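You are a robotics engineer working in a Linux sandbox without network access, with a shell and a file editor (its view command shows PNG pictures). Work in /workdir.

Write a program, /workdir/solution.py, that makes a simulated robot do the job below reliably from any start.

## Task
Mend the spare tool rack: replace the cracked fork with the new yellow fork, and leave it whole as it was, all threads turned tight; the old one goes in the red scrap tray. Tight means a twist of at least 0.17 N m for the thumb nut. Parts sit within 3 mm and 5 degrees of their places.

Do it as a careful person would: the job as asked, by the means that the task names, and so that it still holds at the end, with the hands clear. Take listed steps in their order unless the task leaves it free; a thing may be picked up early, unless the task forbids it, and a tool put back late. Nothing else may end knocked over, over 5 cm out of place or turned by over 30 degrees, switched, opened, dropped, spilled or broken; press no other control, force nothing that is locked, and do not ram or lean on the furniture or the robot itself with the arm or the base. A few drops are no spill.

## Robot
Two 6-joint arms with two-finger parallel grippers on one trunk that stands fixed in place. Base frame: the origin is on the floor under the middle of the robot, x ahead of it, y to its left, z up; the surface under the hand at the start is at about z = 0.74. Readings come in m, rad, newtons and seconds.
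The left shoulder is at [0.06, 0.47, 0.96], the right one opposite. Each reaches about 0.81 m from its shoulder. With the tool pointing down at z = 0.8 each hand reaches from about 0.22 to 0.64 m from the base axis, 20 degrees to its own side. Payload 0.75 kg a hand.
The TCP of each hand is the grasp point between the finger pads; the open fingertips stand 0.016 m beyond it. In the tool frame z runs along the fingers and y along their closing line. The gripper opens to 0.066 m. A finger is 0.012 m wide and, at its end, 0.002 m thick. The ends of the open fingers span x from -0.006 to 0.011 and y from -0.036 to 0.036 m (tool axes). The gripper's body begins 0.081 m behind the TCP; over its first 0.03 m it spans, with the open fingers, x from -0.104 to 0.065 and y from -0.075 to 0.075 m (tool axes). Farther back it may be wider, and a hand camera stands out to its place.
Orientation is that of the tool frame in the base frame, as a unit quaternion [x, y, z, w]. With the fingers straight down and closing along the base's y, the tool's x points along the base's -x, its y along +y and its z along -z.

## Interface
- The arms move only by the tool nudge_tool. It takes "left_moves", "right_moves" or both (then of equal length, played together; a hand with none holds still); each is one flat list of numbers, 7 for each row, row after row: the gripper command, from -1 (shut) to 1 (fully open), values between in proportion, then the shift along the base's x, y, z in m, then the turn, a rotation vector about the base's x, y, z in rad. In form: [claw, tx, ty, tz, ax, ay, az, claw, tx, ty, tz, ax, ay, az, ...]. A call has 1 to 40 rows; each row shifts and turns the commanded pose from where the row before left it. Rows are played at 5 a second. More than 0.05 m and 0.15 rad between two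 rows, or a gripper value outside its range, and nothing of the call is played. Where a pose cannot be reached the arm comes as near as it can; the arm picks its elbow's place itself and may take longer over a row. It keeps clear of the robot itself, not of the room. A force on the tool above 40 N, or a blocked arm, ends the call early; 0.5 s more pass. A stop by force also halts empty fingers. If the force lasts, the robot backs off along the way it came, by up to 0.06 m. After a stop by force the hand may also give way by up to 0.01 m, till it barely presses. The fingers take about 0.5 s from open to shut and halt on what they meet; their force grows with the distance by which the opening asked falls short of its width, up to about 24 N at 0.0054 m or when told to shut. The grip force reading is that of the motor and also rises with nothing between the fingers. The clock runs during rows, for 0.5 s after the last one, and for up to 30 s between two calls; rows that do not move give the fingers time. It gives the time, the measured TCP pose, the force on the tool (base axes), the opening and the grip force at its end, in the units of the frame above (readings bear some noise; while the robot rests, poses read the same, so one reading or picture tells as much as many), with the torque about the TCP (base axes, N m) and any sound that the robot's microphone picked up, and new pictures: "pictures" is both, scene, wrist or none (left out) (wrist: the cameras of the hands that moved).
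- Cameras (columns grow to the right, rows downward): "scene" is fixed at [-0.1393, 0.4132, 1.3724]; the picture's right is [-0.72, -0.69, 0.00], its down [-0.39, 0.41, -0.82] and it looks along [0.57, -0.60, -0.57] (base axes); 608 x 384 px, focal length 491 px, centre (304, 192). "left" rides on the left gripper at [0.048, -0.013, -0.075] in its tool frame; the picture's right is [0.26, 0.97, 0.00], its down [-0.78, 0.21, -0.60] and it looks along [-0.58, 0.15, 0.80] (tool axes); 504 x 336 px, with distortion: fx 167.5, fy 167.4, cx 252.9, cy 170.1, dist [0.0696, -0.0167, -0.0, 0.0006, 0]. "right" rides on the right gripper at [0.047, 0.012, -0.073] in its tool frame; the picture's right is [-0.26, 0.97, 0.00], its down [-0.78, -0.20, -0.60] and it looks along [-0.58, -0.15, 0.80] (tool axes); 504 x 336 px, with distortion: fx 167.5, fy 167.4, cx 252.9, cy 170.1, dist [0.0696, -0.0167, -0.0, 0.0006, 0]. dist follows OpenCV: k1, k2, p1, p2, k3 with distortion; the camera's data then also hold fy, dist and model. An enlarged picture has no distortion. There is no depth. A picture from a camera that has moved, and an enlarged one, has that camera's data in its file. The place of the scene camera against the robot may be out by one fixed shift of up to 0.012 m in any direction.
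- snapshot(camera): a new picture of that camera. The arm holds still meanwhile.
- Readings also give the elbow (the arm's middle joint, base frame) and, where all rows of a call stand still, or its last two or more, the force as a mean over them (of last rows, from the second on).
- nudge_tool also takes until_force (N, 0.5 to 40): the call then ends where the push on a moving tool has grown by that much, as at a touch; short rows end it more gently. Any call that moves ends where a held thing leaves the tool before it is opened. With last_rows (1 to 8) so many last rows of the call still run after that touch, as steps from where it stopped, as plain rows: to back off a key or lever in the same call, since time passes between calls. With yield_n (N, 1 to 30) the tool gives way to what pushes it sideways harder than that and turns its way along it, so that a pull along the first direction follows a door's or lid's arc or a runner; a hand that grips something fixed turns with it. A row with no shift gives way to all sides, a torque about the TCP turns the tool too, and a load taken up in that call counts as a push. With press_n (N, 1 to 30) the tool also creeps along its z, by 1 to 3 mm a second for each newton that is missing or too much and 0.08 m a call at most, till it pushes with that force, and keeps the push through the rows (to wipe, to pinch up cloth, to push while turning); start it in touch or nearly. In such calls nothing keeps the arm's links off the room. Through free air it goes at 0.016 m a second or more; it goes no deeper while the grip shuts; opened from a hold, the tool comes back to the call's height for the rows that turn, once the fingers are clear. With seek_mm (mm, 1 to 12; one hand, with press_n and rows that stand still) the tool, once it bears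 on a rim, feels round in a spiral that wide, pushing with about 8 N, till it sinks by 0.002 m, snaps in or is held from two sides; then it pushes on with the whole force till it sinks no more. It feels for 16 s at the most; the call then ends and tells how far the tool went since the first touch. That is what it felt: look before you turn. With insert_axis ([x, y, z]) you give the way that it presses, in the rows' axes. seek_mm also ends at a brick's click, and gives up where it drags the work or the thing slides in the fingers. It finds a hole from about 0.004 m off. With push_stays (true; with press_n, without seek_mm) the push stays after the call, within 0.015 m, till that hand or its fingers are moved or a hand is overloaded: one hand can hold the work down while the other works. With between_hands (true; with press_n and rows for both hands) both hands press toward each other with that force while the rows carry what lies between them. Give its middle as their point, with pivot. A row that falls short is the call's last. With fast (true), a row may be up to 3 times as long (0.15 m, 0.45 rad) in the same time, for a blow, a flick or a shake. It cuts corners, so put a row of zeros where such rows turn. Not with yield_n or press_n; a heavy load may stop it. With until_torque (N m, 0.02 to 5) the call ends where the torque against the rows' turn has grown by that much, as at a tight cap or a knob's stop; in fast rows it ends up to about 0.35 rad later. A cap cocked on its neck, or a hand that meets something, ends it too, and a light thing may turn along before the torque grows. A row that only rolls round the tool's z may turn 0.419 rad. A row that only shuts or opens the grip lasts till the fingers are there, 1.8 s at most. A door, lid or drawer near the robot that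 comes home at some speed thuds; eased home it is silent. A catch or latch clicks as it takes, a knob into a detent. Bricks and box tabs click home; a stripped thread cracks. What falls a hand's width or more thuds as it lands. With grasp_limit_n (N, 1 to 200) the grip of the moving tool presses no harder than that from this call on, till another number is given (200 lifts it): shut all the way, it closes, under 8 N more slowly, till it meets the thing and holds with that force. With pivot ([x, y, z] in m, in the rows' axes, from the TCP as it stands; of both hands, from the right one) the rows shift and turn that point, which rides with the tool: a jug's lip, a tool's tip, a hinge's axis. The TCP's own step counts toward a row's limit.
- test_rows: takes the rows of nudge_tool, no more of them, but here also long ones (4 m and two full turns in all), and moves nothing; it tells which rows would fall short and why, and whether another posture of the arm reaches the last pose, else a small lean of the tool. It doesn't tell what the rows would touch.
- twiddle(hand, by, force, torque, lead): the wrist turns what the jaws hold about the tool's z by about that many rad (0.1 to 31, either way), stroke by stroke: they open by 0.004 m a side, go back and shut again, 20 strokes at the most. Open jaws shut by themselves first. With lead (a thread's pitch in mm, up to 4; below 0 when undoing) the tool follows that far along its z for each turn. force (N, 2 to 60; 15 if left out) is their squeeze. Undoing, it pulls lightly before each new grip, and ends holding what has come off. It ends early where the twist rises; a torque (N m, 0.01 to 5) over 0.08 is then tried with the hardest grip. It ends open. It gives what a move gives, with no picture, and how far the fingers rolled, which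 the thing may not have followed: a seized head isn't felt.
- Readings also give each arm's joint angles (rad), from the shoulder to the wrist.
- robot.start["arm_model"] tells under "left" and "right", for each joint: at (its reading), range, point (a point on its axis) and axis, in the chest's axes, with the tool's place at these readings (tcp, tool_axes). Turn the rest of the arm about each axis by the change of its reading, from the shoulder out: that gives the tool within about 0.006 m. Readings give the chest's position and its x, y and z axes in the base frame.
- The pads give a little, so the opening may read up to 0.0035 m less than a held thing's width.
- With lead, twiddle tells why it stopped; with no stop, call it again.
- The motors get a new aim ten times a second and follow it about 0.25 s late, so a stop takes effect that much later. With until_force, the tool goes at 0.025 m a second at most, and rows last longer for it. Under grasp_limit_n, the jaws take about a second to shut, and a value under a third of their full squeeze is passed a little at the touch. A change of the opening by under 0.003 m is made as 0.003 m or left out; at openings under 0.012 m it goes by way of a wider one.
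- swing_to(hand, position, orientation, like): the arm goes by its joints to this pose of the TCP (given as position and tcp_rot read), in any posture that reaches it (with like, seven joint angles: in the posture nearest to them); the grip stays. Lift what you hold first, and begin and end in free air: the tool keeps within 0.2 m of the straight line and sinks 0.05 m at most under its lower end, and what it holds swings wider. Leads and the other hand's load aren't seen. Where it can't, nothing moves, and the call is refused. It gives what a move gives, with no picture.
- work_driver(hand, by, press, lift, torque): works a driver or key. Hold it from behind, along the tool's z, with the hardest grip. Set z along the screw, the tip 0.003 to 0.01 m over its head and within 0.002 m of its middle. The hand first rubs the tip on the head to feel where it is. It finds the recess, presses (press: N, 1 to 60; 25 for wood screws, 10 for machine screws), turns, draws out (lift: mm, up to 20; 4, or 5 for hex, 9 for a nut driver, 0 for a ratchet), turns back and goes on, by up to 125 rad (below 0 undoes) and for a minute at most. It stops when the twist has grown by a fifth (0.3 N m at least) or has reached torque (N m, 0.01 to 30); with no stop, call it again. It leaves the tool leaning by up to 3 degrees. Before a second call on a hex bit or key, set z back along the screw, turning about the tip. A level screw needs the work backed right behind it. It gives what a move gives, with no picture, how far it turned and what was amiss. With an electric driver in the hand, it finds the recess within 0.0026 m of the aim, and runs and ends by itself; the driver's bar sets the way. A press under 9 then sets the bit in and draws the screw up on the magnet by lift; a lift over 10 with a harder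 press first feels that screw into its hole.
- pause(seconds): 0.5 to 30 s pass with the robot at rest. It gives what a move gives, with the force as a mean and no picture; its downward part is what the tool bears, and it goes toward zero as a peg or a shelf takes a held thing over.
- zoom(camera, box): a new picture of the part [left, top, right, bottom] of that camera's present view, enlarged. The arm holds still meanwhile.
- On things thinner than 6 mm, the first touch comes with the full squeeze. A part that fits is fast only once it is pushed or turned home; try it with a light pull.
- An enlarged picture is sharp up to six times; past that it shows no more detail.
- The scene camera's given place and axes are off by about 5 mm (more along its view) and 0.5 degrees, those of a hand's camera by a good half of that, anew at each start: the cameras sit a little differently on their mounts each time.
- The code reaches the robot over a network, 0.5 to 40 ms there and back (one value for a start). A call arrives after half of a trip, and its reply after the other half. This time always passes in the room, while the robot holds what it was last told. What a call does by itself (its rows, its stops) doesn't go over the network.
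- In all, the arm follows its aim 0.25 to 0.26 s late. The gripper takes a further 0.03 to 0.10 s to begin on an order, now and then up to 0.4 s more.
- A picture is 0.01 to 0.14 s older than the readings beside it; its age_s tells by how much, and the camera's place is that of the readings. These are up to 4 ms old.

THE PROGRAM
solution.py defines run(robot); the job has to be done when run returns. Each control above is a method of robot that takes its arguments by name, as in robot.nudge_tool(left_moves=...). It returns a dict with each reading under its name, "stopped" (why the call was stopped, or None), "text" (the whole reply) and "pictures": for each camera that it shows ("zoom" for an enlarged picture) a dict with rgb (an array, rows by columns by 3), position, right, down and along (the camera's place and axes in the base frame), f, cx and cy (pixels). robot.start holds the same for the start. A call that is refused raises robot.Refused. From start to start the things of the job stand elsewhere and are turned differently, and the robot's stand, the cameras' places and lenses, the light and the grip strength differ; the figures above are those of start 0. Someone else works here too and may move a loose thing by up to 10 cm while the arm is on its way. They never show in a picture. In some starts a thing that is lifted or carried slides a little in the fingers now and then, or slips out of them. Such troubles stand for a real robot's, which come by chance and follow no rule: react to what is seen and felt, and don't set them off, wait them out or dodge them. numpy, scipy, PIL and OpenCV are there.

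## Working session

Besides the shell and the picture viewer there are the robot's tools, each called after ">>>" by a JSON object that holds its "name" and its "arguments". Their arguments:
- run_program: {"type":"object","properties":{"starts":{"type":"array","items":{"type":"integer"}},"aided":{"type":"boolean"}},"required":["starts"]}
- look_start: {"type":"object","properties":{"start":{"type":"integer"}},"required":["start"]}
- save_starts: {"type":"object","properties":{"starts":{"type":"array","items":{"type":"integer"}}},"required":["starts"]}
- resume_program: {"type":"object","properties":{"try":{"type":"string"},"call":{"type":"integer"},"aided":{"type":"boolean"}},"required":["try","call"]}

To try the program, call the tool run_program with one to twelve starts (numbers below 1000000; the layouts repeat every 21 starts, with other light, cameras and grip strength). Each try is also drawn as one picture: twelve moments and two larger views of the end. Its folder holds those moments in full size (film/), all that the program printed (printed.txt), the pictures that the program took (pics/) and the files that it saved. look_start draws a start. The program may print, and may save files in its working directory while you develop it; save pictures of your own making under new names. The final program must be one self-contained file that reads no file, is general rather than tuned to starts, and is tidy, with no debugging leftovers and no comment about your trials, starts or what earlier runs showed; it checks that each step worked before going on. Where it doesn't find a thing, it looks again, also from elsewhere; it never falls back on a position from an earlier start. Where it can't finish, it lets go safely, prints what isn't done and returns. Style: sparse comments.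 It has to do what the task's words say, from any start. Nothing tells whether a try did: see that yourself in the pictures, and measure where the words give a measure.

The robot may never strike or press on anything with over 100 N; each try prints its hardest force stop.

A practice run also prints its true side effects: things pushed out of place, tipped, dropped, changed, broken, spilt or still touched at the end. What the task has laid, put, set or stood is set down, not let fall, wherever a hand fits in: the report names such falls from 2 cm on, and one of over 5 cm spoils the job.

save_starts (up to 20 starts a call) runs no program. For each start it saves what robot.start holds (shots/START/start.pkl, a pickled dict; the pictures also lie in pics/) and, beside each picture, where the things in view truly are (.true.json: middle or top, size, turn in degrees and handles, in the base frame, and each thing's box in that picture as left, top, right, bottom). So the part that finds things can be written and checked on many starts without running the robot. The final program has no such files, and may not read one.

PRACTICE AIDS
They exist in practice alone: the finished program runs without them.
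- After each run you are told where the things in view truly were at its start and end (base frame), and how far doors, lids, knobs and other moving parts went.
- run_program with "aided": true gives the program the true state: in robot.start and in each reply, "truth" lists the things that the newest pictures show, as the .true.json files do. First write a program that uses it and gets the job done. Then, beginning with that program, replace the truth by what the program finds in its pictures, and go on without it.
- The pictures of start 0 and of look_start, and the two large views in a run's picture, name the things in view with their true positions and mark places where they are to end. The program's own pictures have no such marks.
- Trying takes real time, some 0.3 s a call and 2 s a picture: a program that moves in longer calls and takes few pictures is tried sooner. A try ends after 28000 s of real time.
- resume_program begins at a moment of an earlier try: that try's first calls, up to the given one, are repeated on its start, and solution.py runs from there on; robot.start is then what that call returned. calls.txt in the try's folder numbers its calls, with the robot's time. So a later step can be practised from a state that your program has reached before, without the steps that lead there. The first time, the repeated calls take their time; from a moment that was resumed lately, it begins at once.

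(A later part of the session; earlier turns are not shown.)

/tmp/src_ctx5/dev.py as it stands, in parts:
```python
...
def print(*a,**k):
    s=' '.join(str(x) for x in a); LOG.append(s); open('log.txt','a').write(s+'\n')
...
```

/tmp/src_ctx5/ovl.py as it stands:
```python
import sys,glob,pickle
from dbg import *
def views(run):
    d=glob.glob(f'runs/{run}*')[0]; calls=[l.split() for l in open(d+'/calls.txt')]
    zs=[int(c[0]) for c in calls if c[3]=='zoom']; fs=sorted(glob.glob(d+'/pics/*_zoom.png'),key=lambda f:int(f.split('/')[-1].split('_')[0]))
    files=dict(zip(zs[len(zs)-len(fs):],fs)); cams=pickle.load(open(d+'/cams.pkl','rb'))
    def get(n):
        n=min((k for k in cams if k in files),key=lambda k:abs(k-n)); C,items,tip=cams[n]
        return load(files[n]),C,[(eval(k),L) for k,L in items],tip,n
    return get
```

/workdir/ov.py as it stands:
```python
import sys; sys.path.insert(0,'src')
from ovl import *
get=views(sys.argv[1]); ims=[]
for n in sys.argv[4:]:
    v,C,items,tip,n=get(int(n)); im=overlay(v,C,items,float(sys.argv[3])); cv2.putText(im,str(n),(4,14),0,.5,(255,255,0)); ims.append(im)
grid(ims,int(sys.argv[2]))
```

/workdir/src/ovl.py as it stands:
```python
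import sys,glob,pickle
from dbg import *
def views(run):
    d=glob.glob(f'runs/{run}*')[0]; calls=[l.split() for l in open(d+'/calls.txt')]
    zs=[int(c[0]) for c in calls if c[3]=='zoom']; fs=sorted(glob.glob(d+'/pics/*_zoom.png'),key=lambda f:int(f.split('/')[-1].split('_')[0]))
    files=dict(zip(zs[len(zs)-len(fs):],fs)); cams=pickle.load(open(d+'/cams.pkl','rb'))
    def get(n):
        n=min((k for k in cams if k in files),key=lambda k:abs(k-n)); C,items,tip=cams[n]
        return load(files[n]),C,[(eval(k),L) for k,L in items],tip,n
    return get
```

>>> {"name": "run_program", "arguments": {"starts": [100,101,102,103,104,105,106,107,108,109,110,111], "aided": true}}

```text
start 100: the program ran to its end; ended at 2057 s after 970 calls; force stops 0; side effects: none; picture: runs/033_start100/film.png
truly, at the start (base frame, m): yellow fork middle [0.273, 0.36, 0.849], turned 135.0 degrees; clamp strip middle [0.285, 0.372, 0.858], turned -45.0 degrees; spare tool holder middle [0.245, 0.332, 0.849], turned -45.0 degrees; yellow fork middle [0.288, 0.145, 0.744], turned 35.0 degrees; clamp strip middle [0.362, 0.296, 0.858], turned -45.0 degrees; spare tool holder middle [0.322, 0.255, 0.849], turned -45.0 degrees; yellow fork middle [0.426, 0.206, 0.849], turned 135.0 degrees; clamp strip middle [0.439, 0.219, 0.858], turned -45.0 degrees; spare tool holder middle [0.398, 0.179, 0.849], turned -45.0 degrees; thumb nut middle [0.27, 0.388, 0.869], turned -45.0 degrees; thumb nut middle [0.301, 0.357, 0.869], turned -45.0 degrees; thumb nut middle [0.346, 0.311, 0.869], turned -45.0 degrees; thumb nut middle [0.378, 0.28, 0.869], turned -45.0 degrees; thumb nut middle [0.423, 0.234, 0.869], turned -45.0 degrees; thumb nut middle [0.454,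 0.203, 0.869], turned -45.0 degrees; cracked fork middle [0.349, 0.283, 0.849], turned 135.0 degrees
truly, at the end (base frame, m): yellow fork middle [0.273, 0.36, 0.849], turned 135.0 degrees; clamp strip middle [0.285, 0.372, 0.858], turned -45.0 degrees; spare tool holder middle [0.245, 0.332, 0.849], turned -45.0 degrees; yellow fork middle [0.349, 0.283, 0.849], turned 134.0 degrees; clamp strip middle [0.363, 0.296, 0.858], turned 135.0 degrees; spare tool holder middle [0.322, 0.257, 0.849], turned -43.0 degrees; yellow fork middle [0.426, 0.206, 0.849], turned 135.0 degrees; clamp strip middle [0.439, 0.219, 0.858], turned -45.0 degrees; spare tool holder middle [0.398, 0.179, 0.849], turned -45.0 degrees; thumb nut middle [0.27, 0.388, 0.869], turned -45.0 degrees; thumb nut middle [0.301, 0.357, 0.869], turned -45.0 degrees; thumb nut middle [0.346, 0.311, 0.869], turned 140.0 degrees; thumb nut middle [0.378, 0.28, 0.869], turned 180.0 degrees; thumb nut middle [0.423, 0.234, 0.869], turned -45.0 degrees; thumb nut middle [0.454, 0.203, 0.869], turned -45.0 degrees; cracked fork middle [0.478, 0.018, 0.748], turned -47.0 degrees
DONE [] 970 2056.7 | cpu 85

start 101: the program ran to its end; ended at 2736 s after 1535 calls; force stops 3, the hardest at 40 N; side effects: none; picture: runs/033_start101/film.png
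truly, at the start (base frame, m): yellow fork middle [0.447, 0.061, 0.849], turned 90.0 degrees; clamp strip middle [0.465, 0.061, 0.858], turned -90.0 degrees; spare tool holder middle [0.408, 0.061, 0.849], turned -90.0 degrees; yellow fork middle [0.31, 0.134, 0.744], turned 48.0 degrees; clamp strip middle [0.465, -0.047, 0.858], turned -90.0 degrees; spare tool holder middle [0.408, -0.047, 0.849], turned -90.0 degrees; yellow fork middle [0.447, -0.156, 0.849], turned 90.0 degrees; clamp strip middle [0.465, -0.156, 0.858], turned -90.0 degrees; spare tool holder middle [0.408, -0.156, 0.849], turned -90.0 degrees; thumb nut middle [0.465, 0.084, 0.869], turned -90.0 degrees; thumb nut middle [0.465, 0.04, 0.869], turned -90.0 degrees; thumb nut middle [0.465, -0.069, 0.869], turned -90.0 degrees; thumb nut middle [0.465, -0.133, 0.869], turned -90.0 degrees; thumb nut middle [0.465, -0.177, 0.869], turned -90.0 degrees; cracked fork middle [0.447, -0.047, 0.849], turned 90.0 degrees; red scrap tray top [0.368, -0.327, 0.744], turned -90.0 degrees
truly, at the end (base frame, m): yellow fork middle [0.447, 0.061, 0.849], turned 90.0 degrees; clamp strip middle [0.465, 0.061, 0.858], turned -90.0 degrees; spare tool holder middle [0.408, 0.061, 0.849], turned -90.0 degrees; yellow fork middle [0.448, -0.048, 0.849], turned 91.0 degrees; clamp strip middle [0.466, -0.046, 0.858], turned -90.0 degrees; spare tool holder middle [0.409, -0.048, 0.849], turned -90.0 degrees; yellow fork middle [0.447, -0.156, 0.849], turned 90.0 degrees; clamp strip middle [0.465, -0.156, 0.858], turned -90.0 degrees; spare tool holder middle [0.408, -0.156, 0.849], turned -90.0 degrees; thumb nut middle [0.465, 0.084, 0.869], turned -90.0 degrees; thumb nut middle [0.465, 0.04, 0.869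], turned -90.0 degrees; thumb nut middle [0.465, -0.025, 0.869], turned -117.0 degrees; thumb nut middle [0.465, -0.069, 0.869], turned 111.0 degrees; thumb nut middle [0.465, -0.133, 0.869], turned -90.0 degrees; thumb nut middle [0.465, -0.177, 0.869], turned -90.0 degrees; cracked fork middle [0.39, -0.325, 0.748], turned 90.0 degrees
DONE [] 1535 2735.8 | cpu 79

start 102: the program ran to its end; ended at 1259 s after 597 calls; force stops 1, the hardest at 40 N; side effects: none; picture: runs/033_start102/film.png
truly, at the start (base frame, m): yellow fork middle [0.497, 0.112, 0.849], turned 90.0 degrees; clamp strip middle [0.515, 0.112, 0.858], turned -90.0 degrees; spare tool holder middle [0.458, 0.112, 0.849], turned -90.0 degrees; yellow fork middle [0.393, 0.063, 0.744], turned -41.0 degrees; clamp strip middle [0.515, 0.003, 0.858], turned -90.0 degrees; spare tool holder middle [0.458, 0.003, 0.849], turned -90.0 degrees; yellow fork middle [0.497, -0.105, 0.849], turned 90.0 degrees; clamp strip middle [0.515, -0.105, 0.858], turned -90.0 degrees; spare tool holder middle [0.458, -0.105, 0.849], turned -90.0 degrees; thumb nut middle [0.515, 0.134, 0.869], turned -90.0 degrees; thumb nut middle [0.515, 0.09, 0.869], turned -90.0 degrees; thumb nut middle [0.515, 0.025, 0.869], turned -90.0 degrees; thumb nut middle [0.515, -0.019, 0.869], turned -90.0 degrees; thumb nut middle [0.515, -0.083, 0.869], turned -90.0 degrees; thumb nut middle [0.515, -0.127, 0.869], turned -90.0 degrees; cracked fork middle [0.497, 0.003, 0.849], turned 90.0 degrees
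truly, at the end (base frame, m): yellow fork middle [0.497, 0.112, 0.849], turned 90.0 degrees; clamp strip middle [0.515, 0.112, 0.858], turned -90.0 degrees; spare tool holder middle [0.458, 0.112, 0.849], turned -90.0 degrees; yellow fork middle [0.336, -0.108, 0.744], turned 9.0 degrees; clamp strip middle [0.515, 0.003, 0.858], turned -90.0 degrees; spare tool holder middle [0.458, 0.003, 0.849], turned -90.0 degrees; yellow fork middle [0.497, -0.105, 0.849], turned 90.0 degrees; clamp strip middle [0.515, -0.105, 0.858], turned -90.0 degrees; spare tool holder middle [0.458, -0.105, 0.849], turned -90.0 degrees; thumb nut middle [0.515, 0.134, 0.869], turned -90.0 degrees; thumb nut middle [0.515, 0.09, 0.869], turned -90.0 degrees; thumb nut middle [0.406, -0.115, 0.747], turned -127.0 degrees; thumb nut middle [0.515, -0.019, 0.869], turned -90.0 degrees; thumb nut middle [0.515, -0.083, 0.869], turned -90.0 degrees; thumb nut middle [0.515, -0.127, 0.869], turned -90.0 degrees; cracked fork middle [0.497, 0.003, 0.849], turned 90.0 degrees
FAILED Gone('the new fork is not to be seen') ['the cracked fork is not in the scrap tray', 'the new fork is not on the rack', 'the thumb nuts are not both tight'] 597 1259.3 | cpu 61

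start 103: the program ran to its end; ended at 2256 s after 1088 calls; force stops 3, the hardest at 40 N; side effects: none; picture: runs/033_start103/film.png
truly, at the start (base frame, m): yellow fork middle [0.447, 0.161, 0.849], turned 90.0 degrees; clamp strip middle [0.465, 0.161, 0.858], turned -90.0 degrees; spare tool holder middle [0.408, 0.161, 0.849], turned -90.0 degrees; yellow fork middle [0.473, 0.316, 0.744], turned -90.0 degrees; clamp strip middle [0.465, 0.053, 0.858], turned -90.0 degrees; spare tool holder middle [0.408, 0.053, 0.849], turned -90.0 degrees; yellow fork middle [0.447, -0.056, 0.849], turned 90.0 degrees; clamp strip middle [0.465, -0.056, 0.858], turned -90.0 degrees; spare tool holder middle [0.408, -0.056, 0.849], turned -90.0 degrees; thumb nut middle [0.465, 0.184, 0.869], turned -90.0 degrees; thumb nut middle [0.465, 0.14, 0.869], turned -90.0 degrees; thumb nut middle [0.465, 0.075, 0.869], turned -90.0 degrees; thumb nut middle [0.465, 0.031, 0.869], turned -90.0 degrees; thumb nut middle [0.465, -0.033, 0.869], turned -90.0 degrees; thumb nut middle [0.465, -0.077, 0.869], turned -90.0 degrees; cracked fork middle [0.447, 0.053, 0.849], turned 90.0 degrees
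truly, at the end (base frame, m): yellow fork middle [0.447, 0.161, 0.849], turned 90.0 degrees; clamp strip middle [0.465, 0.161, 0.858], turned -90.0 degrees; spare tool holder middle [0.408, 0.161, 0.849], turned -90.0 degrees; yellow fork middle [0.448, 0.053, 0.849], turned 90.0 degrees; clamp strip middle [0.465, 0.052, 0.858], turned -90.0 degrees; spare tool holder middle [0.407, 0.054, 0.849], turned -91.0 degrees; yellow fork middle [0.447, -0.056, 0.849], turned 90.0 degrees; clamp strip middle [0.465, -0.056, 0.858], turned -90.0 degrees; spare tool holder middle [0.408, -0.056, 0.849], turned -90.0 degrees; thumb nut middle [0.465, 0.184, 0.869], turned -90.0 degrees; thumb nut middle [0.465, 0.14, 0.869], turned -90.0 degrees; thumb nut middle [0.465, 0.075, 0.869], turned -3.0 degrees; thumb nut middle [0.465, 0.031, 0.869], turned -59.0 degrees; thumb nut middle [0.465, -0.033, 0.869], turned -90.0 degrees; thumb nut middle [0.465, -0.077, 0.869], turned -90.0 degrees; cracked fork middle [0.358, -0.223, 0.748], turned -99.0 degrees
DONE [] 1088 2255.8 | cpu 74

start 104: the program ran to its end; ended at 1947 s after 983 calls; force stops 1, the hardest at 40 N; side effects: none; picture: runs/033_start104/film.png
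truly, at the start (base frame, m): yellow fork middle [0.447, 0.161, 0.849], turned 90.0 degrees; clamp strip middle [0.465, 0.161, 0.858], turned -90.0 degrees; spare tool holder middle [0.408, 0.161, 0.849], turned -90.0 degrees; yellow fork middle [0.342, 0.194, 0.744], turned 94.0 degrees; clamp strip middle [0.465, 0.053, 0.858], turned -90.0 degrees; spare tool holder middle [0.408, 0.053, 0.849], turned -90.0 degrees; yellow fork middle [0.447, -0.056, 0.849], turned 90.0 degrees; clamp strip middle [0.465, -0.056, 0.858], turned -90.0 degrees; spare tool holder middle [0.408, -0.056, 0.849], turned -90.0 degrees; thumb nut middle [0.465, 0.184, 0.869], turned -90.0 degrees; thumb nut middle [0.465, 0.14, 0.869], turned -90.0 degrees; thumb nut middle [0.465, 0.075, 0.869], turned -90.0 degrees; thumb nut middle [0.465, 0.031, 0.869], turned -90.0 degrees; thumb nut middle [0.465, -0.033, 0.869], turned -90.0 degrees; thumb nut middle [0.465, -0.077, 0.869], turned -90.0 degrees; cracked fork middle [0.447, 0.053, 0.849], turned 90.0 degrees
truly, at the end (base frame, m): yellow fork middle [0.447, 0.161, 0.849], turned 90.0 degrees; clamp strip middle [0.465, 0.161, 0.858], turned -90.0 degrees; spare tool holder middle [0.408, 0.161, 0.849], turned -90.0 degrees; yellow fork middle [0.448, 0.053, 0.849], turned 89.0 degrees; clamp strip middle [0.465, 0.053, 0.858], turned -90.0 degrees; spare tool holder middle [0.407, 0.054, 0.849], turned -90.0 degrees; yellow fork middle [0.447, -0.056, 0.849], turned 90.0 degrees; clamp strip middle [0.465, -0.056, 0.858], turned -90.0 degrees; spare tool holder middle [0.408, -0.056, 0.849], turned -90.0 degrees; thumb nut middle [0.465, 0.184, 0.869], turned -90.0 degrees; thumb nut middle [0.465, 0.14, 0.869], turned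 -90.0 degrees; thumb nut middle [0.465, 0.075, 0.869], turned 8.0 degrees; thumb nut middle [0.471, 0.049, 0.869], turned 50.0 degrees; thumb nut middle [0.465, -0.033, 0.869], turned -90.0 degrees; thumb nut middle [0.465, -0.077, 0.869], turned -90.0 degrees; cracked fork middle [0.336, 0.265, 0.744], turned -150.0 degrees
FAILED Gone('the thumb nut is not to be seen') ['the cracked fork is not in the scrap tray', 'the thumb nuts are not both tight'] 983 1947.0 | cpu 75

start 105: the program ran to its end; ended at 2844 s after 1490 calls; force stops 0; side effects: none; picture: runs/033_start105/film.png
truly, at the start (base frame, m): yellow fork middle [0.447, 0.111, 0.849], turned 90.0 degrees; clamp strip middle [0.465, 0.111, 0.858], turned -90.0 degrees; spare tool holder middle [0.408, 0.111, 0.849], turned -90.0 degrees; yellow fork middle [0.34, 0.101, 0.744], turned 54.0 degrees; clamp strip middle [0.465, 0.003, 0.858], turned -90.0 degrees; spare tool holder middle [0.408, 0.003, 0.849], turned -90.0 degrees; yellow fork middle [0.447, -0.106, 0.849], turned 90.0 degrees; clamp strip middle [0.465, -0.106, 0.858], turned -90.0 degrees; spare tool holder middle [0.408, -0.106, 0.849], turned -90.0 degrees; thumb nut middle [0.465, 0.134, 0.869], turned -90.0 degrees; thumb nut middle [0.465, 0.09, 0.869], turned -90.0 degrees; thumb nut middle [0.465, 0.025, 0.869], turned -90.0 degrees; thumb nut middle [0.465, -0.019, 0.869], turned -90.0 degrees; thumb nut middle [0.465, -0.083, 0.869], turned -90.0 degrees; thumb nut middle [0.465, -0.127, 0.869], turned -90.0 degrees; cracked fork middle [0.447, 0.003, 0.849], turned 90.0 degrees
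truly, at the end (base frame, m): yellow fork middle [0.447, 0.111, 0.849], turned 90.0 degrees; clamp strip middle [0.465, 0.111, 0.858], turned -90.0 degrees; spare tool holder middle [0.408, 0.111, 0.849], turned -90.0 degrees; yellow fork middle [0.448, 0.004, 0.849], turned 90.0 degrees; clamp strip middle [0.465, 0.003, 0.858], turned -90.0 degrees; spare tool holder middle [0.408, 0.003, 0.849], turned -89.0 degrees; yellow fork middle [0.447, -0.105, 0.849], turned 90.0 degrees; clamp strip middle [0.465, -0.105, 0.858], turned -90.0 degrees; spare tool holder middle [0.408, -0.105, 0.849], turned -90.0 degrees; thumb nut middle [0.465, 0.134, 0.869], turned -90.0 degrees; thumb nut middle [0.465, 0.09, 0.869], turned -90.0 degrees; thumb nut middle [0.465, 0.025, 0.869], turned -166.0 degrees; thumb nut middle [0.465, -0.019, 0.869], turned -12.0 degrees; thumb nut middle [0.465, -0.083, 0.869], turned -90.0 degrees; thumb nut middle [0.465, -0.127, 0.869], turned -90.0 degrees; cracked fork middle [0.351, -0.277, 0.748], turned -89.0 degrees
DONE [] 1490 2844.3 | cpu 79

start 106: the program ran to its end; ended at 2583 s after 1368 calls; force stops 1, the hardest at 40 N; side effects: none; picture: runs/033_start106/film.png
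truly, at the start (base frame, m): yellow fork middle [0.447, 0.212, 0.849], turned 90.0 degrees; clamp strip middle [0.465, 0.212, 0.858], turned -90.0 degrees; spare tool holder middle [0.408, 0.212, 0.849], turned -90.0 degrees; yellow fork middle [0.368, 0.323, 0.744], turned -36.0 degrees; clamp strip middle [0.465, 0.103, 0.858], turned -90.0 degrees; spare tool holder middle [0.408, 0.103, 0.849], turned -90.0 degrees; yellow fork middle [0.447, -0.005, 0.849], turned 90.0 degrees; clamp strip middle [0.465, -0.005, 0.858], turned -90.0 degrees; spare tool holder middle [0.408, -0.005, 0.849], turned -90.0 degrees; thumb nut middle [0.465, 0.234, 0.869], turned -90.0 degrees; thumb nut middle [0.465, 0.19, 0.869], turned -90.0 degrees; thumb nut middle [0.465, 0.125, 0.869], turned -90.0 degrees; thumb nut middle [0.465, 0.081, 0.869], turned -90.0 degrees; thumb nut middle [0.465, 0.017, 0.869], turned -90.0 degrees; thumb nut middle [0.465, -0.027, 0.869], turned -90.0 degrees; cracked fork middle [0.447, 0.103, 0.849], turned 90.0 degrees
truly, at the end (base frame, m): yellow fork middle [0.447, 0.212, 0.849], turned 90.0 degrees; clamp strip middle [0.465, 0.212, 0.858], turned -90.0 degrees; spare tool holder middle [0.408, 0.212, 0.849], turned -90.0 degrees; yellow fork middle [0.448, 0.102, 0.849], turned 90.0 degrees; clamp strip middle [0.465, 0.103, 0.858], turned -90.0 degrees; spare tool holder middle [0.409, 0.102, 0.849], turned -91.0 degrees; yellow fork middle [0.447, -0.005, 0.849], turned 90.0 degrees; clamp strip middle [0.465, -0.005, 0.858], turned -90.0 degrees; spare tool holder middle [0.408, -0.005, 0.849], turned -90.0 degrees; thumb nut middle [0.465, 0.234, 0.869], turned -90.0 degrees; thumb nut middle [0.465, 0.19, 0.869], turned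 -90.0 degrees; thumb nut middle [0.465, 0.125, 0.869], turned 34.0 degrees; thumb nut middle [0.465, 0.081, 0.869], turned -60.0 degrees; thumb nut middle [0.465, 0.017, 0.869], turned -90.0 degrees; thumb nut middle [0.465, -0.027, 0.869], turned -90.0 degrees; cracked fork middle [0.383, -0.172, 0.748], turned 92.0 degrees
DONE [] 1368 2582.7 | cpu 85

start 107: the program ran to its end; ended at 2158 s after 1067 calls; force stops 3, the hardest at 40 N; side effects: none; picture: runs/033_start107/film.png
truly, at the start (base frame, m): yellow fork middle [0.447, 0.211, 0.849], turned 90.0 degrees; clamp strip middle [0.465, 0.211, 0.858], turned -90.0 degrees; spare tool holder middle [0.408, 0.211, 0.849], turned -90.0 degrees; yellow fork middle [0.519, 0.387, 0.744], turned 90.0 degrees; clamp strip middle [0.465, 0.103, 0.858], turned -90.0 degrees; spare tool holder middle [0.408, 0.103, 0.849], turned -90.0 degrees; yellow fork middle [0.447, -0.006, 0.849], turned 90.0 degrees; clamp strip middle [0.465, -0.006, 0.858], turned -90.0 degrees; spare tool holder middle [0.408, -0.006, 0.849], turned -90.0 degrees; thumb nut middle [0.465, 0.234, 0.869], turned -90.0 degrees; thumb nut middle [0.465, 0.19, 0.869], turned -90.0 degrees; thumb nut middle [0.465, 0.125, 0.869], turned -90.0 degrees; thumb nut middle [0.465, 0.081, 0.869], turned -90.0 degrees; thumb nut middle [0.465, 0.017, 0.869], turned -90.0 degrees; thumb nut middle [0.465, -0.027, 0.869], turned -90.0 degrees; cracked fork middle [0.447, 0.103, 0.849], turned 90.0 degrees
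truly, at the end (base frame, m): yellow fork middle [0.447, 0.211, 0.849], turned 90.0 degrees; clamp strip middle [0.465, 0.211, 0.858], turned -90.0 degrees; spare tool holder middle [0.408, 0.211, 0.849], turned -90.0 degrees; yellow fork middle [0.448, 0.103, 0.849], turned 89.0 degrees; clamp strip middle [0.466, 0.104, 0.858], turned -90.0 degrees; spare tool holder middle [0.409, 0.103, 0.849], turned -90.0 degrees; yellow fork middle [0.447, -0.006, 0.849], turned 90.0 degrees; clamp strip middle [0.465, -0.006, 0.858], turned -90.0 degrees; spare tool holder middle [0.408, -0.006, 0.849], turned -90.0 degrees; thumb nut middle [0.465, 0.234, 0.869], turned -90.0 degrees; thumb nut middle [0.465, 0.19, 0.869], turned -90.0 degrees; thumb nut middle [0.465, 0.125, 0.869], turned -156.0 degrees; thumb nut middle [0.465, 0.081, 0.869], turned 32.0 degrees; thumb nut middle [0.465, 0.017, 0.869], turned -90.0 degrees; thumb nut middle [0.465, -0.027, 0.869], turned -90.0 degrees; cracked fork middle [0.395, -0.174, 0.748], turned 91.0 degrees
DONE [] 1067 2158.3 | cpu 74

start 108: the program ran to its end; ended at 286 s after 121 calls; force stops 0; side effects: none; picture: runs/033_start108/film.png
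truly, at the start (base frame, m): yellow fork middle [0.447, 0.111, 0.849], turned 90.0 degrees; clamp strip middle [0.465, 0.111, 0.858], turned -90.0 degrees; spare tool holder middle [0.408, 0.111, 0.849], turned -90.0 degrees; yellow fork middle [0.297, 0.082, 0.744], turned 93.0 degrees; clamp strip middle [0.465, 0.003, 0.858], turned -90.0 degrees; spare tool holder middle [0.408, 0.003, 0.849], turned -90.0 degrees; yellow fork middle [0.447, -0.106, 0.849], turned 90.0 degrees; clamp strip middle [0.465, -0.106, 0.858], turned -90.0 degrees; spare tool holder middle [0.408, -0.106, 0.849], turned -90.0 degrees; thumb nut middle [0.465, 0.134, 0.869], turned -90.0 degrees; thumb nut middle [0.465, 0.09, 0.869], turned -90.0 degrees; thumb nut middle [0.465, 0.025, 0.869], turned -90.0 degrees; thumb nut middle [0.465, -0.019, 0.869], turned -90.0 degrees; thumb nut middle [0.465, -0.083, 0.869], turned -90.0 degrees; thumb nut middle [0.465, -0.127, 0.869], turned -90.0 degrees; cracked fork middle [0.447, 0.003, 0.849], turned 90.0 degrees
truly, at the end (base frame, m): yellow fork middle [0.447, 0.111, 0.849], turned 90.0 degrees; clamp strip middle [0.465, 0.111, 0.858], turned -90.0 degrees; spare tool holder middle [0.408, 0.111, 0.849], turned -90.0 degrees; yellow fork middle [0.297, 0.082, 0.744], turned 93.0 degrees; clamp strip middle [0.465, 0.003, 0.858], turned -90.0 degrees; spare tool holder middle [0.408, 0.003, 0.849], turned -90.0 degrees; yellow fork middle [0.447, -0.106, 0.849], turned 90.0 degrees; clamp strip middle [0.465, -0.106, 0.858], turned -90.0 degrees; spare tool holder middle [0.408, -0.106, 0.849], turned -90.0 degrees; thumb nut middle [0.465, 0.134, 0.869], turned -90.0 degrees; thumb nut middle [0.465, 0.09, 0.869], turned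 -90.0 degrees; thumb nut middle [0.465, 0.025, 0.869], turned -90.0 degrees; thumb nut middle [0.465, -0.019, 0.869], turned -90.0 degrees; thumb nut middle [0.465, -0.083, 0.869], turned -90.0 degrees; thumb nut middle [0.465, -0.127, 0.869], turned -90.0 degrees; cracked fork middle [0.447, 0.003, 0.849], turned 90.0 degrees
FAILED Gone('the new fork is not to be seen') ['the cracked fork is not in the scrap tray', 'the new fork is not on the rack'] 121 286.5 | cpu 24

start 109: the program ran to its end; ended at 2725 s after 1440 calls; force stops 0; side effects: none; picture: runs/033_start109/film.png
truly, at the start (base frame, m): yellow fork middle [0.447, 0.111, 0.849], turned 90.0 degrees; clamp strip middle [0.465, 0.111, 0.858], turned -90.0 degrees; spare tool holder middle [0.408, 0.111, 0.849], turned -90.0 degrees; yellow fork middle [0.35, 0.268, 0.744], turned 84.0 degrees; clamp strip middle [0.465, 0.003, 0.858], turned -90.0 degrees; spare tool holder middle [0.408, 0.003, 0.849], turned -90.0 degrees; yellow fork middle [0.447, -0.106, 0.849], turned 90.0 degrees; clamp strip middle [0.465, -0.106, 0.858], turned -90.0 degrees; spare tool holder middle [0.408, -0.106, 0.849], turned -90.0 degrees; thumb nut middle [0.465, 0.134, 0.869], turned -90.0 degrees; thumb nut middle [0.465, 0.09, 0.869], turned -90.0 degrees; thumb nut middle [0.465, 0.025, 0.869], turned -90.0 degrees; thumb nut middle [0.465, -0.019, 0.869], turned -90.0 degrees; thumb nut middle [0.465, -0.083, 0.869], turned -90.0 degrees; thumb nut middle [0.465, -0.127, 0.869], turned -90.0 degrees; cracked fork middle [0.447, 0.003, 0.849], turned 90.0 degrees
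truly, at the end (base frame, m): yellow fork middle [0.447, 0.111, 0.849], turned 90.0 degrees; clamp strip middle [0.465, 0.111, 0.858], turned -90.0 degrees; spare tool holder middle [0.408, 0.111, 0.849], turned -90.0 degrees; yellow fork middle [0.448, 0.004, 0.849], turned 90.0 degrees; clamp strip middle [0.466, 0.002, 0.858], turned -90.0 degrees; spare tool holder middle [0.409, 0.004, 0.849], turned -91.0 degrees; yellow fork middle [0.447, -0.106, 0.849], turned 90.0 degrees; clamp strip middle [0.465, -0.106, 0.858], turned -90.0 degrees; spare tool holder middle [0.408, -0.106, 0.849], turned -90.0 degrees; thumb nut middle [0.465, 0.134, 0.869], turned -90.0 degrees; thumb nut middle [0.465, 0.09, 0.869], turned -90.0 degrees; thumb nut middle [0.465, 0.025, 0.869], turned 91.0 degrees; thumb nut middle [0.465, -0.019, 0.869], turned -39.0 degrees; thumb nut middle [0.465, -0.083, 0.869], turned -90.0 degrees; thumb nut middle [0.465, -0.127, 0.869], turned -90.0 degrees; cracked fork middle [0.353, -0.277, 0.748], turned -90.0 degrees
DONE [] 1440 2724.8 | cpu 86

start 110: the program ran to its end; ended at 2254 s after 1136 calls; force stops 3, the hardest at 40 N; side effects: none; picture: runs/033_start110/film.png
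truly, at the start (base frame, m): yellow fork middle [0.497, 0.212, 0.849], turned 90.0 degrees; clamp strip middle [0.515, 0.212, 0.858], turned -90.0 degrees; spare tool holder middle [0.458, 0.212, 0.849], turned -90.0 degrees; yellow fork middle [0.372, 0.064, 0.744], turned 61.0 degrees; clamp strip middle [0.515, 0.103, 0.858], turned -90.0 degrees; spare tool holder middle [0.458, 0.103, 0.849], turned -90.0 degrees; yellow fork middle [0.497, -0.005, 0.849], turned 90.0 degrees; clamp strip middle [0.515, -0.005, 0.858], turned -90.0 degrees; spare tool holder middle [0.458, -0.005, 0.849], turned -90.0 degrees; thumb nut middle [0.515, 0.234, 0.869], turned -90.0 degrees; thumb nut middle [0.515, 0.19, 0.869], turned -90.0 degrees; thumb nut middle [0.515, 0.125, 0.869], turned -90.0 degrees; thumb nut middle [0.515, 0.081, 0.869], turned -90.0 degrees; thumb nut middle [0.515, 0.017, 0.869], turned -90.0 degrees; thumb nut middle [0.515, -0.027, 0.869], turned -90.0 degrees; cracked fork middle [0.497, 0.103, 0.849], turned 90.0 degrees
truly, at the end (base frame, m): yellow fork middle [0.497, 0.212, 0.849], turned 90.0 degrees; clamp strip middle [0.515, 0.212, 0.858], turned -90.0 degrees; spare tool holder middle [0.458, 0.212, 0.849], turned -90.0 degrees; yellow fork middle [0.498, 0.103, 0.849], turned 90.0 degrees; clamp strip middle [0.516, 0.103, 0.858], turned -90.0 degrees; spare tool holder middle [0.459, 0.102, 0.849], turned -92.0 degrees; yellow fork middle [0.497, -0.005, 0.849], turned 90.0 degrees; clamp strip middle [0.515, -0.005, 0.858], turned -90.0 degrees; spare tool holder middle [0.458, -0.005, 0.849], turned -90.0 degrees; thumb nut middle [0.515, 0.234, 0.869], turned -90.0 degrees; thumb nut middle [0.515, 0.19, 0.869], turned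 -90.0 degrees; thumb nut middle [0.515, 0.125, 0.869], turned 26.0 degrees; thumb nut middle [0.515, 0.081, 0.869], turned -118.0 degrees; thumb nut middle [0.515, 0.017, 0.869], turned -90.0 degrees; thumb nut middle [0.515, -0.027, 0.869], turned -90.0 degrees; cracked fork middle [0.435, -0.167, 0.748], turned 101.0 degrees
DONE [] 1136 2253.9 | cpu 74

start 111: the program ran to its end; ended at 17 s after 13 calls; force stops 0; side effects: none; picture: runs/033_start111/film.png
truly, at the start (base frame, m): yellow fork middle [0.447, 0.011, 0.849], turned 90.0 degrees; clamp strip middle [0.465, 0.011, 0.858], turned -90.0 degrees; spare tool holder middle [0.408, 0.011, 0.849], turned -90.0 degrees; yellow fork middle [0.317, 0.129, 0.744], turned -26.0 degrees; clamp strip middle [0.465, -0.097, 0.858], turned -90.0 degrees; spare tool holder middle [0.408, -0.097, 0.849], turned -90.0 degrees; yellow fork middle [0.447, -0.206, 0.849], turned 90.0 degrees; clamp strip middle [0.465, -0.206, 0.858], turned -90.0 degrees; spare tool holder middle [0.408, -0.206, 0.849], turned -90.0 degrees; thumb nut middle [0.465, 0.034, 0.869], turned -90.0 degrees; thumb nut middle [0.465, -0.01, 0.869], turned -90.0 degrees; thumb nut middle [0.465, -0.075, 0.869], turned -90.0 degrees; thumb nut middle [0.465, -0.119, 0.869], turned -90.0 degrees; thumb nut middle [0.465, -0.183, 0.869], turned -90.0 degrees; thumb nut middle [0.465, -0.227, 0.869], turned -90.0 degrees; cracked fork middle [0.447, -0.097, 0.849], turned 90.0 degrees
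truly, at the end (base frame, m): yellow fork middle [0.447, 0.011, 0.849], turned 90.0 degrees; clamp strip middle [0.465, 0.011, 0.858], turned -90.0 degrees; spare tool holder middle [0.408, 0.011, 0.849], turned -90.0 degrees; yellow fork middle [0.317, 0.129, 0.744], turned -26.0 degrees; clamp strip middle [0.465, -0.097, 0.858], turned -90.0 degrees; spare tool holder middle [0.408, -0.097, 0.849], turned -90.0 degrees; yellow fork middle [0.447, -0.206, 0.849], turned 90.0 degrees; clamp strip middle [0.465, -0.206, 0.858], turned -90.0 degrees; spare tool holder middle [0.408, -0.206, 0.849], turned -90.0 degrees; thumb nut middle [0.465, 0.034, 0.869], turned -90.0 degrees; thumb nut middle [0.465, -0.01, 0.869], turned -90.0 degrees; thumb nut middle [0.465, -0.075, 0.869], turned -90.0 degrees; thumb nut middle [0.465, -0.119, 0.869], turned -90.0 degrees; thumb nut middle [0.465, -0.183, 0.869], turned -90.0 degrees; thumb nut middle [0.465, -0.227, 0.869], turned -90.0 degrees; cracked fork middle [0.447, -0.097, 0.849], turned 90.0 degrees
FAILED Trouble('the left camera does not find the rack with its cracked fork') ['the cracked fork is not in the scrap tray', 'the new fork is not on the rack'] 13 16.8 | cpu 6
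```

```bash
cd /workdir; for s in 108 111; do echo == $s; grep -v "^ *File\|^    [a-z].*(\|\^" runs/033_start$s/log.txt | cut -c1-150 | head -60; done
```

```text
== 108
    look 7 0.86 [-9.5 -1.5 -3.5] [-0.3  0.2 -1.2]
    look 9 0.93 [ 1.2  1.5 -0.8] [-0.1  0.  -0. ]
    look 11 0.85 [ 0.5 -0.4 -0. ] [-0.1  0.1  0.1]
    look 13 0.76 [ 1.  -0.3 -0.1] [-0.2 -0.1  0.1]
    look 15 0.87 [ 0.7  0.2 -0.2] [0.1 0.1 0.1]
    look 21 0.84 [22.4 -6.2  7.8] [ 0.7  1.  -2.4]
    look 23 0.79 [-1.1  2.6 -0.3] [0.1 0.7 0.1]
    look 25 0.79 [0.2 0.4 0. ] [-0.   0.3  0.1]
    look 27 0.70 [ 0.4 -0.1 -0.1] [-0.   0.2  0.1]
    look 29 0.75 [-0.   0.1  0.2] [-0.1  0.1 -0.1]
    spot 33 scrap tray False
    spot 36 scrap tray False
    spot 40 scrap tray False
    spot 44 scrap tray [-100.6 -280.7 -105. ] [0.  0.  0.7]
    spot 47 scrap tray [ -99.1 -281.4 -105. ] [  0.   0. 178.]
    spot 50 new fork False
    spot 53 new fork False
    spot 57 new fork False
    spot 61 new fork False
    spot 64 new fork False
    spot 68 new fork False
    spot 71 new fork False
    spot 75 new fork False
    spot 78 new fork False
    spot 81 new fork False
    spot 86 new fork False
    spot 90 new fork False
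    spot 93 new fork False
    spot 97 new fork False
    spot 100 new fork False
    spot 103 new fork False
    spot 107 new fork False
    spot 110 new fork False
    spot 113 new fork False
Traceback (most recent call last):
<run_path>.Gone: the new fork is not to be seen

FAILED Gone('the new fork is not to be seen') ['the cracked fork is not in the scrap tray', 'the new fork is not on the rack'] 121 286.5
== 111
Traceback (most recent call last):
<run_path>.Trouble: the left camera does not find the rack with its cracked fork

FAILED Trouble('the left camera does not find the rack with its cracked fork') ['the cracked fork is not in the scrap tray', 'the new fork is not on t
```

```bash
cd /workdir && grep -n -v "ready \|turned \|^ *File\|\^" runs/033_start102/log.txt | cut -c1-190 | sed -n 12,110p
```

```text
12:    spot 37 scrap tray [ -95.  -279.7 -105. ] [  0.    0.  178.1]
13:    spot 40 new fork [-136.7   44.9 -105. ] [  -0.    -0.  -130.6]
14:=== stage_new call 40 t 97
15:    measure 45 new fork 0.91 [-3.7 -1.5 -1. ] [-0.2 -0.2  0.1]
16:    measure 48 new fork 0.89 [-0.1  0.  -0.2] [-0. -0.  0.]
17:    measure 55 new fork 0.91 [-0.1  0.  -0.1] [-0.  -0.   0.1]
18: 60   136 down      [ 0.4 -1.1  3.6] [0.  0.1 0.1] w25.4 | [-123.5   62.5 -101.8] [  -0.4    0.2 -130.4] | ['[-122.   60. -101.] yaw -131 tilt 0']
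19:    measure 65 new fork 0.90 [-0.2  0.1  0.2] [-0.   0.  -0.1]
20:    measure 68 new fork 0.92 [-0.  -0.  -0.2] [-0.  -0.   0.1]
21: 73   152 down      [ 0.4 -0.1  3.7] [ 0.  -0.2 -0.3] w25.7 | [-123.3   62.5 -101.8] [  -0.4    0.2 -130.5] | ['[-122.   60. -101.] yaw -131 tilt 0']
22:    measure 78 new fork 0.91 [ 0.2 -0.3 -0. ] [-0.  -0.  -0.1]
23:    measure 81 new fork 0.93 [-0.   0.3  0. ] [-0.   0.   0.1]
24: 90   175 down      [ 0.3 -0.3  3.7] [ 0.3  0.  -0. ] w25.7 | [-123.5   62.4 -101.8] [  -0.4    0.2 -130.4] | ['[-122.   60. -101.] yaw -131 tilt 0']
25:    measure 95 new fork 0.91 [-0.1 -0.1  0. ] [-0.  0. -0.]
26:    measure 98 new fork 0.93 [-0.1 -0.2 -0.1] [-0.  -0.   0.1]
27:101   189 down      [ 1.2 -0.8  3.4] [-0.1 -0.2  0.3] w25.4 | [-123.5   62.8 -101.9] [  -0.4    0.2 -130.4] | ['[-122.   60. -101.] yaw -131 tilt 0']
28:    measure 110 new fork 0.95 [2.6 6.3 0.3] [-0.2 -0.1 -4.9]
29:    measure 117 new fork 0.92 [ 0.2  0.3 -0.1] [-0.  -0.   0.1]
30:126   221 down      [ 1.3 -1.7  3.2] [-0.3 -0.3  0.3] w25.4 | [-119.5   55.7 -101.6] [  -0.6    0.5 -135.1] | ['[-119.   54. -101.] yaw -135 tilt 0']
31:    measure 135 new fork 0.94 [2.5 6.3 0.2] [-0.2 -0.  -4.7]
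32:    measure 142 new fork 0.92 [ 0.3  0.1 -0.1] [-0.  0.  0.]
33:151   252 down      [ 0.9 -1.1  3. ] [-0.2 -0.2  0. ] w25.4 | [-116.3   48.4 -101.6] [  -0.8    0.6 -139.8] | ['[-115.   46. -101.] yaw -140 tilt 0']
34:the fingers do not get hold of the new fork
35:    look 162 0.70 [-0.   0.8  1. ] [ 0.1 -0.1  0.1]
36:    look 164 0.62 [-0.2  0.6  0.1] [-0.  0.  0.]
37:    measure 169 new fork 0.93 [ 8.3 13.7  0.5] [ 0.  -0.2  5.2]
38:    measure 172 new fork 0.94 [-0.2  0.5 -0.4] [ 0. -0. -0.]
39:    measure 176 new fork 0.95 [-0.2 -0.2 -0.1] [0. 0. 0.]
40:181   316 down      [0.2 1.  1.1] [ 0.1 -0.  -0. ] w65.9 | [-114.2   33.5 -101.7] [  -0.9    0.5 -134.6] | ['[-112.   37. -101.] yaw -134 tilt 0']
41:185   321 lift      [-0.6 -2.3  9.6] [-0.6  0.4 -0.2] w62.8
42:    measure 186 new fork 0.97 [-0.7  0.2 -0.1] [ 0.2  0.1 -0.2]
43:186   321 held      [-1.7 -2.   9.5] [-0.5  0.4 -0.1] w62.8 | [-115.8   32.3  -92.7] [  -1.4   -0.1 -134.9] | ['[-113.   36.  -91.] yaw -135 tilt 1']
44:    measure 191 new fork 0.88 [ 0.3 -0.  -1.7] [ 0.2 -2.8 -0.1]
45:196   358 set True  [2.2 1.3 0.5] [ 0.5  0.2 -0.9] w63.2
46:    measure 200 new fork 0.98 [-0.4 -1.6  0.7] [-0.   0.  -0.2]
47:200   362 lies      [-2.7 -2.2 27. ] [-0.7  0.6 -0. ] w65.9 | [-180.5 -117.9  -99.8] [ -0.    0.  -81.6] | ['[-180. -115. -101.] yaw -81 tilt 0']
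48:=== pull_holder_ call 201 t 362
49:    look 204 0.73 [-0.1  0.4  0.8] [-0.1 -0.1 -0. ]
50:    look 206 0.66 [0.1 0.3 0.5] [-0.   0.1  0. ]
51:214   385 pull 0    [-27.7  -0.3   0.6] [ 0.1 -0.6 -0.3] w30.4
52:215   388 out       [-84.3  -2.5  -5.6] [ 0.2  0.2 -1.2] w30.4 | [-141.3   -2.4   -1.6] [ 0.2  0.2 -1.2] | ['[-142.   -1.   -2.] yaw 179 tilt 179']
53:=== offer_holder_ call 216 t 388
54:    measure 218 tool holder 0.67 [-0. -0.  0.] [ 0. -0.  0.]
55:=== hand_over_left call 218 t 391
56:    look 221 0.64 [ 1.5 -1.4  0.2] [ 0.  -0.1  0. ]
57:    measure 222 tool holder 0.70 [-1.  -0.4  0.2] [-0.1 -0.3 -0.3]
58:    measure 226 tool holder 0.70 [-0.9 -0.1  0.2] [-0.1 -0.4 -0.4]
59:228   406 true at   [-0.3  0.2  0.1] [ 0.  -0.1  0.4] w30.8 | [-199.3   -3.    12.1] [-0.5 -0.4 -0.5] | ['[-200.   -1.   11.] yaw -180 tilt 178']
60:230   407 true gripped [-0.3  0.2  0.5] [ 0.  -0.1  0.4] w11.7 | [-199.1   -3.3   12.6] [-0.4 -0.4 -0.5] | ['[-200.   -2.   12.] yaw 179 tilt 180']
61:236   413 true handed [ 0.7 -0.2  1. ] [ 0.2 -0.5  0.6] w11.7 | [-199.1   -3.3   12.2] [-0.8 -0.9 -0.8] | ['[-198.   -2.   12.] yaw 179 tilt 179']
62:=== hold_aside_ call 237 t 413
63:239   423 parked    [-2.  -0.5 -1.5] [0.1 0.3 0.2] w11.7 | [-172.4  279.7   22.5] [-0.6 -0.7 -0.6] | ['[-174.  282.   20.] yaw 179 tilt 179']
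64:=== dismount_thumb call 240 t 423
65:240   423 plan (40, np.float64(48.0), np.float64(42.0), np.float64(3.0)) [0. 0. 0.] [0. 0. 0.] w50.3
66:    look 243 0.77 [ 0.5 -0.3  1.3] [-0.1 -0.1  0.1]
67:    look 245 0.77 [0.6 0.6 0.6] [-0.  -0.1 -0. ]
68:    measure 246 thumb nut 0.93 [-0.  -0.  -0.5] [ 0. -0. -0.]
115:349   698 pulled    [-0.6 -0.4  0.8] [-0.8  0.2  0.5] w19.5 | [ 0.  22.  29.8] [0. 0. 0.] | ['[ 0. 22. 30.] yaw 71 tilt 0']
116:351   700 pulled    [-0.3 -0.3  0.7] [-0.8  0.2  0.5] w19.5 | [ 0.  22.  29.8] [0. 0. 0.] | ['[ 0. 22. 30.] yaw 71 tilt 0']
119:357   712 pulled    [-0.4 -0.2  0.7] [-0.7  0.2  0.5] w19.5 | [ 0. 22. 30.] [0. 0. 0.] | ['[ 0. 22. 30.] yaw 161 tilt 0']
120:359   713 pulled    [-0.4 -0.3  0.7] [-0.6  0.1  0.6] w19.5 | [ 0. 22. 30.] [0. 0. 0.] | ['[ 0. 22. 30.] yaw 161 tilt 0']
123:364   724 pulled    [ 0.2  2.5 12.7] [ 0.6 -0.1  0.5] w19.5 | [ 0.  22.  30.2] [0. 0. 0.] | ['[ 1. 25. 43.] yaw -109 tilt 3']
124:366   726 lift      [-1.4  1.2 16.7] [0.3 0.3 0.5] w19.5
125:    measure 367 thumb nut 1.00 [-0.4  0.4 -1.5] [-1.4  0.  -0.1]
126:367   726 held      [-2.   2.1 17.3] [0.4 0.3 0.6] w19.5 | [-2.1 27.  59.6] [-0.4  0.2  1. ] | ['[-1. 26. 60.] yaw -108 tilt 3']
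127:    measure 373 thumb nut 0.98 [-0.   0.1  0. ] [-0.3 -0.  -0. ]
128:379   759 set True  [-0.6  7.7 12.3] [ 1.1 -0.1  0.1] w19.5
129:    spot 383 new fork False
130:    spot 385 new fork False
131:    spot 387 new fork False
132:    spot 389 new fork False
133:    spot 392 new fork False
134:    spot 395 new fork False
135:    spot 398 new fork False
136:    spot 401 new fork False
137:    spot 403 new fork False
138:    spot 405 new fork False
139:    spot 407 new fork False
140:    spot 410 new fork False
141:    spot 412 new fork False
142:    spot 415 new fork False
143:    spot 417 new fork False
144:    spot 419 new fork False
145:    spot 422 new fork False
146:    spot 424 new fork False
147:    spot 426 new fork False
148:Traceback (most recent call last):
150:    try: w.mend()
153:    self.persist(self.dismount, part)
156:    print('=== %s call %d t %.0f'%(name,self.robot.n,self.robot.t)); dump(self,'%d_%s'%(self.robot.n,name)); super().persist(step,*a)
159:    if step(*arguments):
162:    return self.put_away() if part is self.old else self.park(part, self.rack_options(part))
165:    self.take_stock(part.hand)
168:    self.search(self.free_hands() or [hand], part)
171:    raise Gone(f'the {part.name} is not to be seen')
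172:<run_path>.Gone: the new fork is not to be seen
173:
174:=== park_thumb call 426 t 927
175:    measure 429 thumb nut 0.99 [-0.3  0.8 -2.2] [-0.1 -0.2 -0.2]
```

```bash
cd /workdir && python3 ov.py 033_start102 2 1 383 385 && cp pics/a.png pics/b.png && python3 ov.py 033_start108 2 1 50 53 && python3 -c "
import cv2,numpy as np
a=cv2.imread('pics/a.png');b=cv2.imread('pics/b.png');b=cv2.resize(b,(a.shape[1],a.shape[0]));cv2.imwrite('pics/a.png',np.vstack([b,a]));print(a.shape)"; grep -v "ready \|turned \|^ *File\|\^" runs/033_start102/log.txt | cut -c1-190 | sed -n 111,170p
```

```text
(332, 1008, 3)
434   945 set True  [4.  4.4 9.6] [ 0.6 -0.6  0.2] w19.1
    spot 438 new fork False
    spot 440 new fork False
    spot 443 new fork False
    spot 446 new fork False
    spot 448 new fork False
    spot 451 new fork False
    spot 453 new fork False
    spot 456 new fork False
    spot 458 new fork False
    spot 461 new fork False
    spot 463 new fork False
    spot 465 new fork False
   SOUND 466 ['heard: thud']
right hand: stopped in row 25 (right hand): the held thing left the tool; the commanded pose is now the measured one
the thumb nut is not where it should be
    spot 470 thumb nut [-109.2 -120.2 -105. ] [0. 0. 0.]
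=== bring_holder_ call 470 t 1063
    look 476 0.65 [-0.2  0.3  0.7] [-0.  -0.   0.1]
    measure 477 tool holder 0.61 [2.1 0.3 0.5] [ 0.9 -0.3  0.1]
    measure 482 tool holder 0.54 [1.4 0.4 0.8] [ 0.6 -0.2  0. ]
487  1104 true at   [ 0.1 -0.7  0. ] [-0.3 -0.1 -0.1] w49.9 | [-197.2   -3.1    5.6] [ 0.1 -1.  -0.7] | ['[-195.   -2.    6.] yaw 171 tilt 178']
489  1105 true gripped [-0.1 -1.1 -0.5] [-0.2 -0.1  0.1] w29.6 | [-197.3   -3.1    5.4] [ 0.1 -1.  -0.6] | ['[-195.   -2.    5.] yaw 171 tilt 178']
495  1111 true handed [ 0.2 -1.5  0.6] [-0.1 -0.3 -0.3] w29.6 | [-194.8   -3.7    7.8] [ 0.8 -1.3 -0.9] | ['[-195.   -2.    6.] yaw 170 tilt 178']
=== hang_holder_ call 496 t 1111
    measure 498 tool holder 0.68 [-0.  -0.1 -0.9] [0.2 0.3 0.2]
499  1119 true      [ 1.5 -0.5  1.4] [ 0.1 -0.1 -0.5] w29.6 | [-148.5   -0.5   11.9] [ 0.1 -0.1 -0.5] | ['[-149.    1.   11.] yaw 171 tilt 179']
    look 503 0.66 [0.1 0.4 0.5] [0.  0.  0.1]
    measure 504 tool holder 0.69 [-0. -0. -0.] [-0.  0.  0.]
510  1132 true before [ 0.2 -0.8 -1.2] [-0.2 -0.  -0.1] w29.3 | [-109.8   -0.9    4.3] [-0.2 -0.  -0.1] | ['[-110.    0.    4.] yaw 171 tilt 179']
512  1134 true -0.1 [0.2 0.1 0.4] [-0.2 -0.2  0.3] w29.3 | [-99.8   0.    5.8] [-0.2 -0.2  0.3] | ['[-100.    1.    6.] yaw 171 tilt 179']
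514  1136 true -0.091 [-0.  -0.2 -0.6] [-0.   0.3 -0. ] w29.3 | [-91.1  -0.2   4.9] [-0.   0.3 -0. ] | ['[-91.   1.   5.] yaw 171 tilt 180']
516  1137 true -0.083 [ 0.6 -0.4 -0.1] [-0.2 -0.1  0.2] w29.3 | [-82.4  -0.5   5.4] [-0.2 -0.1  0.2] | ['[-82.   0.   5.] yaw 171 tilt 179']
    measure 518 tool holder 0.68 [-0. -0. -0.] [-0.  0.  0.]
522  1143 true back [0. 0. 0.] [0. 0. 0.] w50.3 | [-82.3   0.    4. ] [0. 0. 0.] | ['[-83.   0.   4.] yaw 171 tilt 180']
=== seat_holder_ call 523 t 1143
    look 526 0.76 [0.1 0.6 0.8] [ 0.  -0.   0.1]
    measure 527 tool holder 0.75 [-0.4 -0.  -0. ] [ 0. -0. -0.]
    look 530 0.66 [-0.2  0.3  0.5] [0.  0.1 0. ]
537  1166 push 0    [3.3 0.6 1. ] [-0.  -0.3  0.2] w12.5
538  1167 push 0.0  [ 0.7  1.8 -0.3] [0.  0.2 0.2] w12.5
539  1169 push 1.5  [ 0.5  1.6 -0.5] [-0.1  0.1  0.4] w12.1
540  1170 push 3.0  [ 2.2 -0.8 -0.4] [-0.2  0.1 -0.3] w12.1
541  1172 push 3.0  [ 0.3  0.1 -0.2] [ 0.2  0.4 -0.2] w12.9
542  1173 push 4.5  [ 0.9 -0.1 -0.5] [ 0.3  0.5 -0.3] w12.9
543  1174 push 6.0  [ 0.8 -0.3 -0.4] [ 0.2  0.5 -0.5] w12.5
544  1176 push 7.5  [ 0.5 -0.8 -0.6] [ 0.1  0.6 -0.4] w12.9
545  1177 push 9.0  [ 4.2 -1.8 -0.3] [ 0.2  0.5 -0.3] w12.9
546  1178 push 9.0  [ 0.5 -1.5 -0.3] [ 0.3  0.5 -0.4] w12.9
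right hand: stopped in row 4 (right hand): the force on the tool passed its limit at 40 N (the readings are from after the stop); the commanded pose is now the measured one
548  1180 push 10.5 [13.6 -9.9 -0.8] [-0.   0.3 -1.9] w12.5
    look 553 0.76 [-0.4  0.2  0.8] [-0.1  0.1  0.1]
    measure 554 tool holder 0.77 [ 4.2 -0.1  0.1] [-0. -0. -0.]
555  1189 true yaw 17.0 [0. 0. 0.] [0. 0. 0.] w40.6 | [-57.   -0.1   4. ] [0. 0. 0.] | ['[-57.   0.   4.] yaw -163 tilt 180']
    look 567 0.75 [0.2 0.2 0.3] [-0.   0.1 -0. ]
    measure 568 tool holder 0.66 [-2.5  0.3  0. ] [-0.  0. -0.]
    look 571 0.65 [-0.4  0.1  0.4] [-0.  0.  0.]
573  1222 push 0    [ 2.8 -0.5  0.7] [ 0.   0.2 -0.2] w12.1
574  1224 push 0.0  [3.  0.8 1.7] [0.3 0.  0.2] w12.5
575  1225 push 0.0  [ 1.4 -0.5  2. ] [-0.2 -0.1 -0.1] w12.5
```

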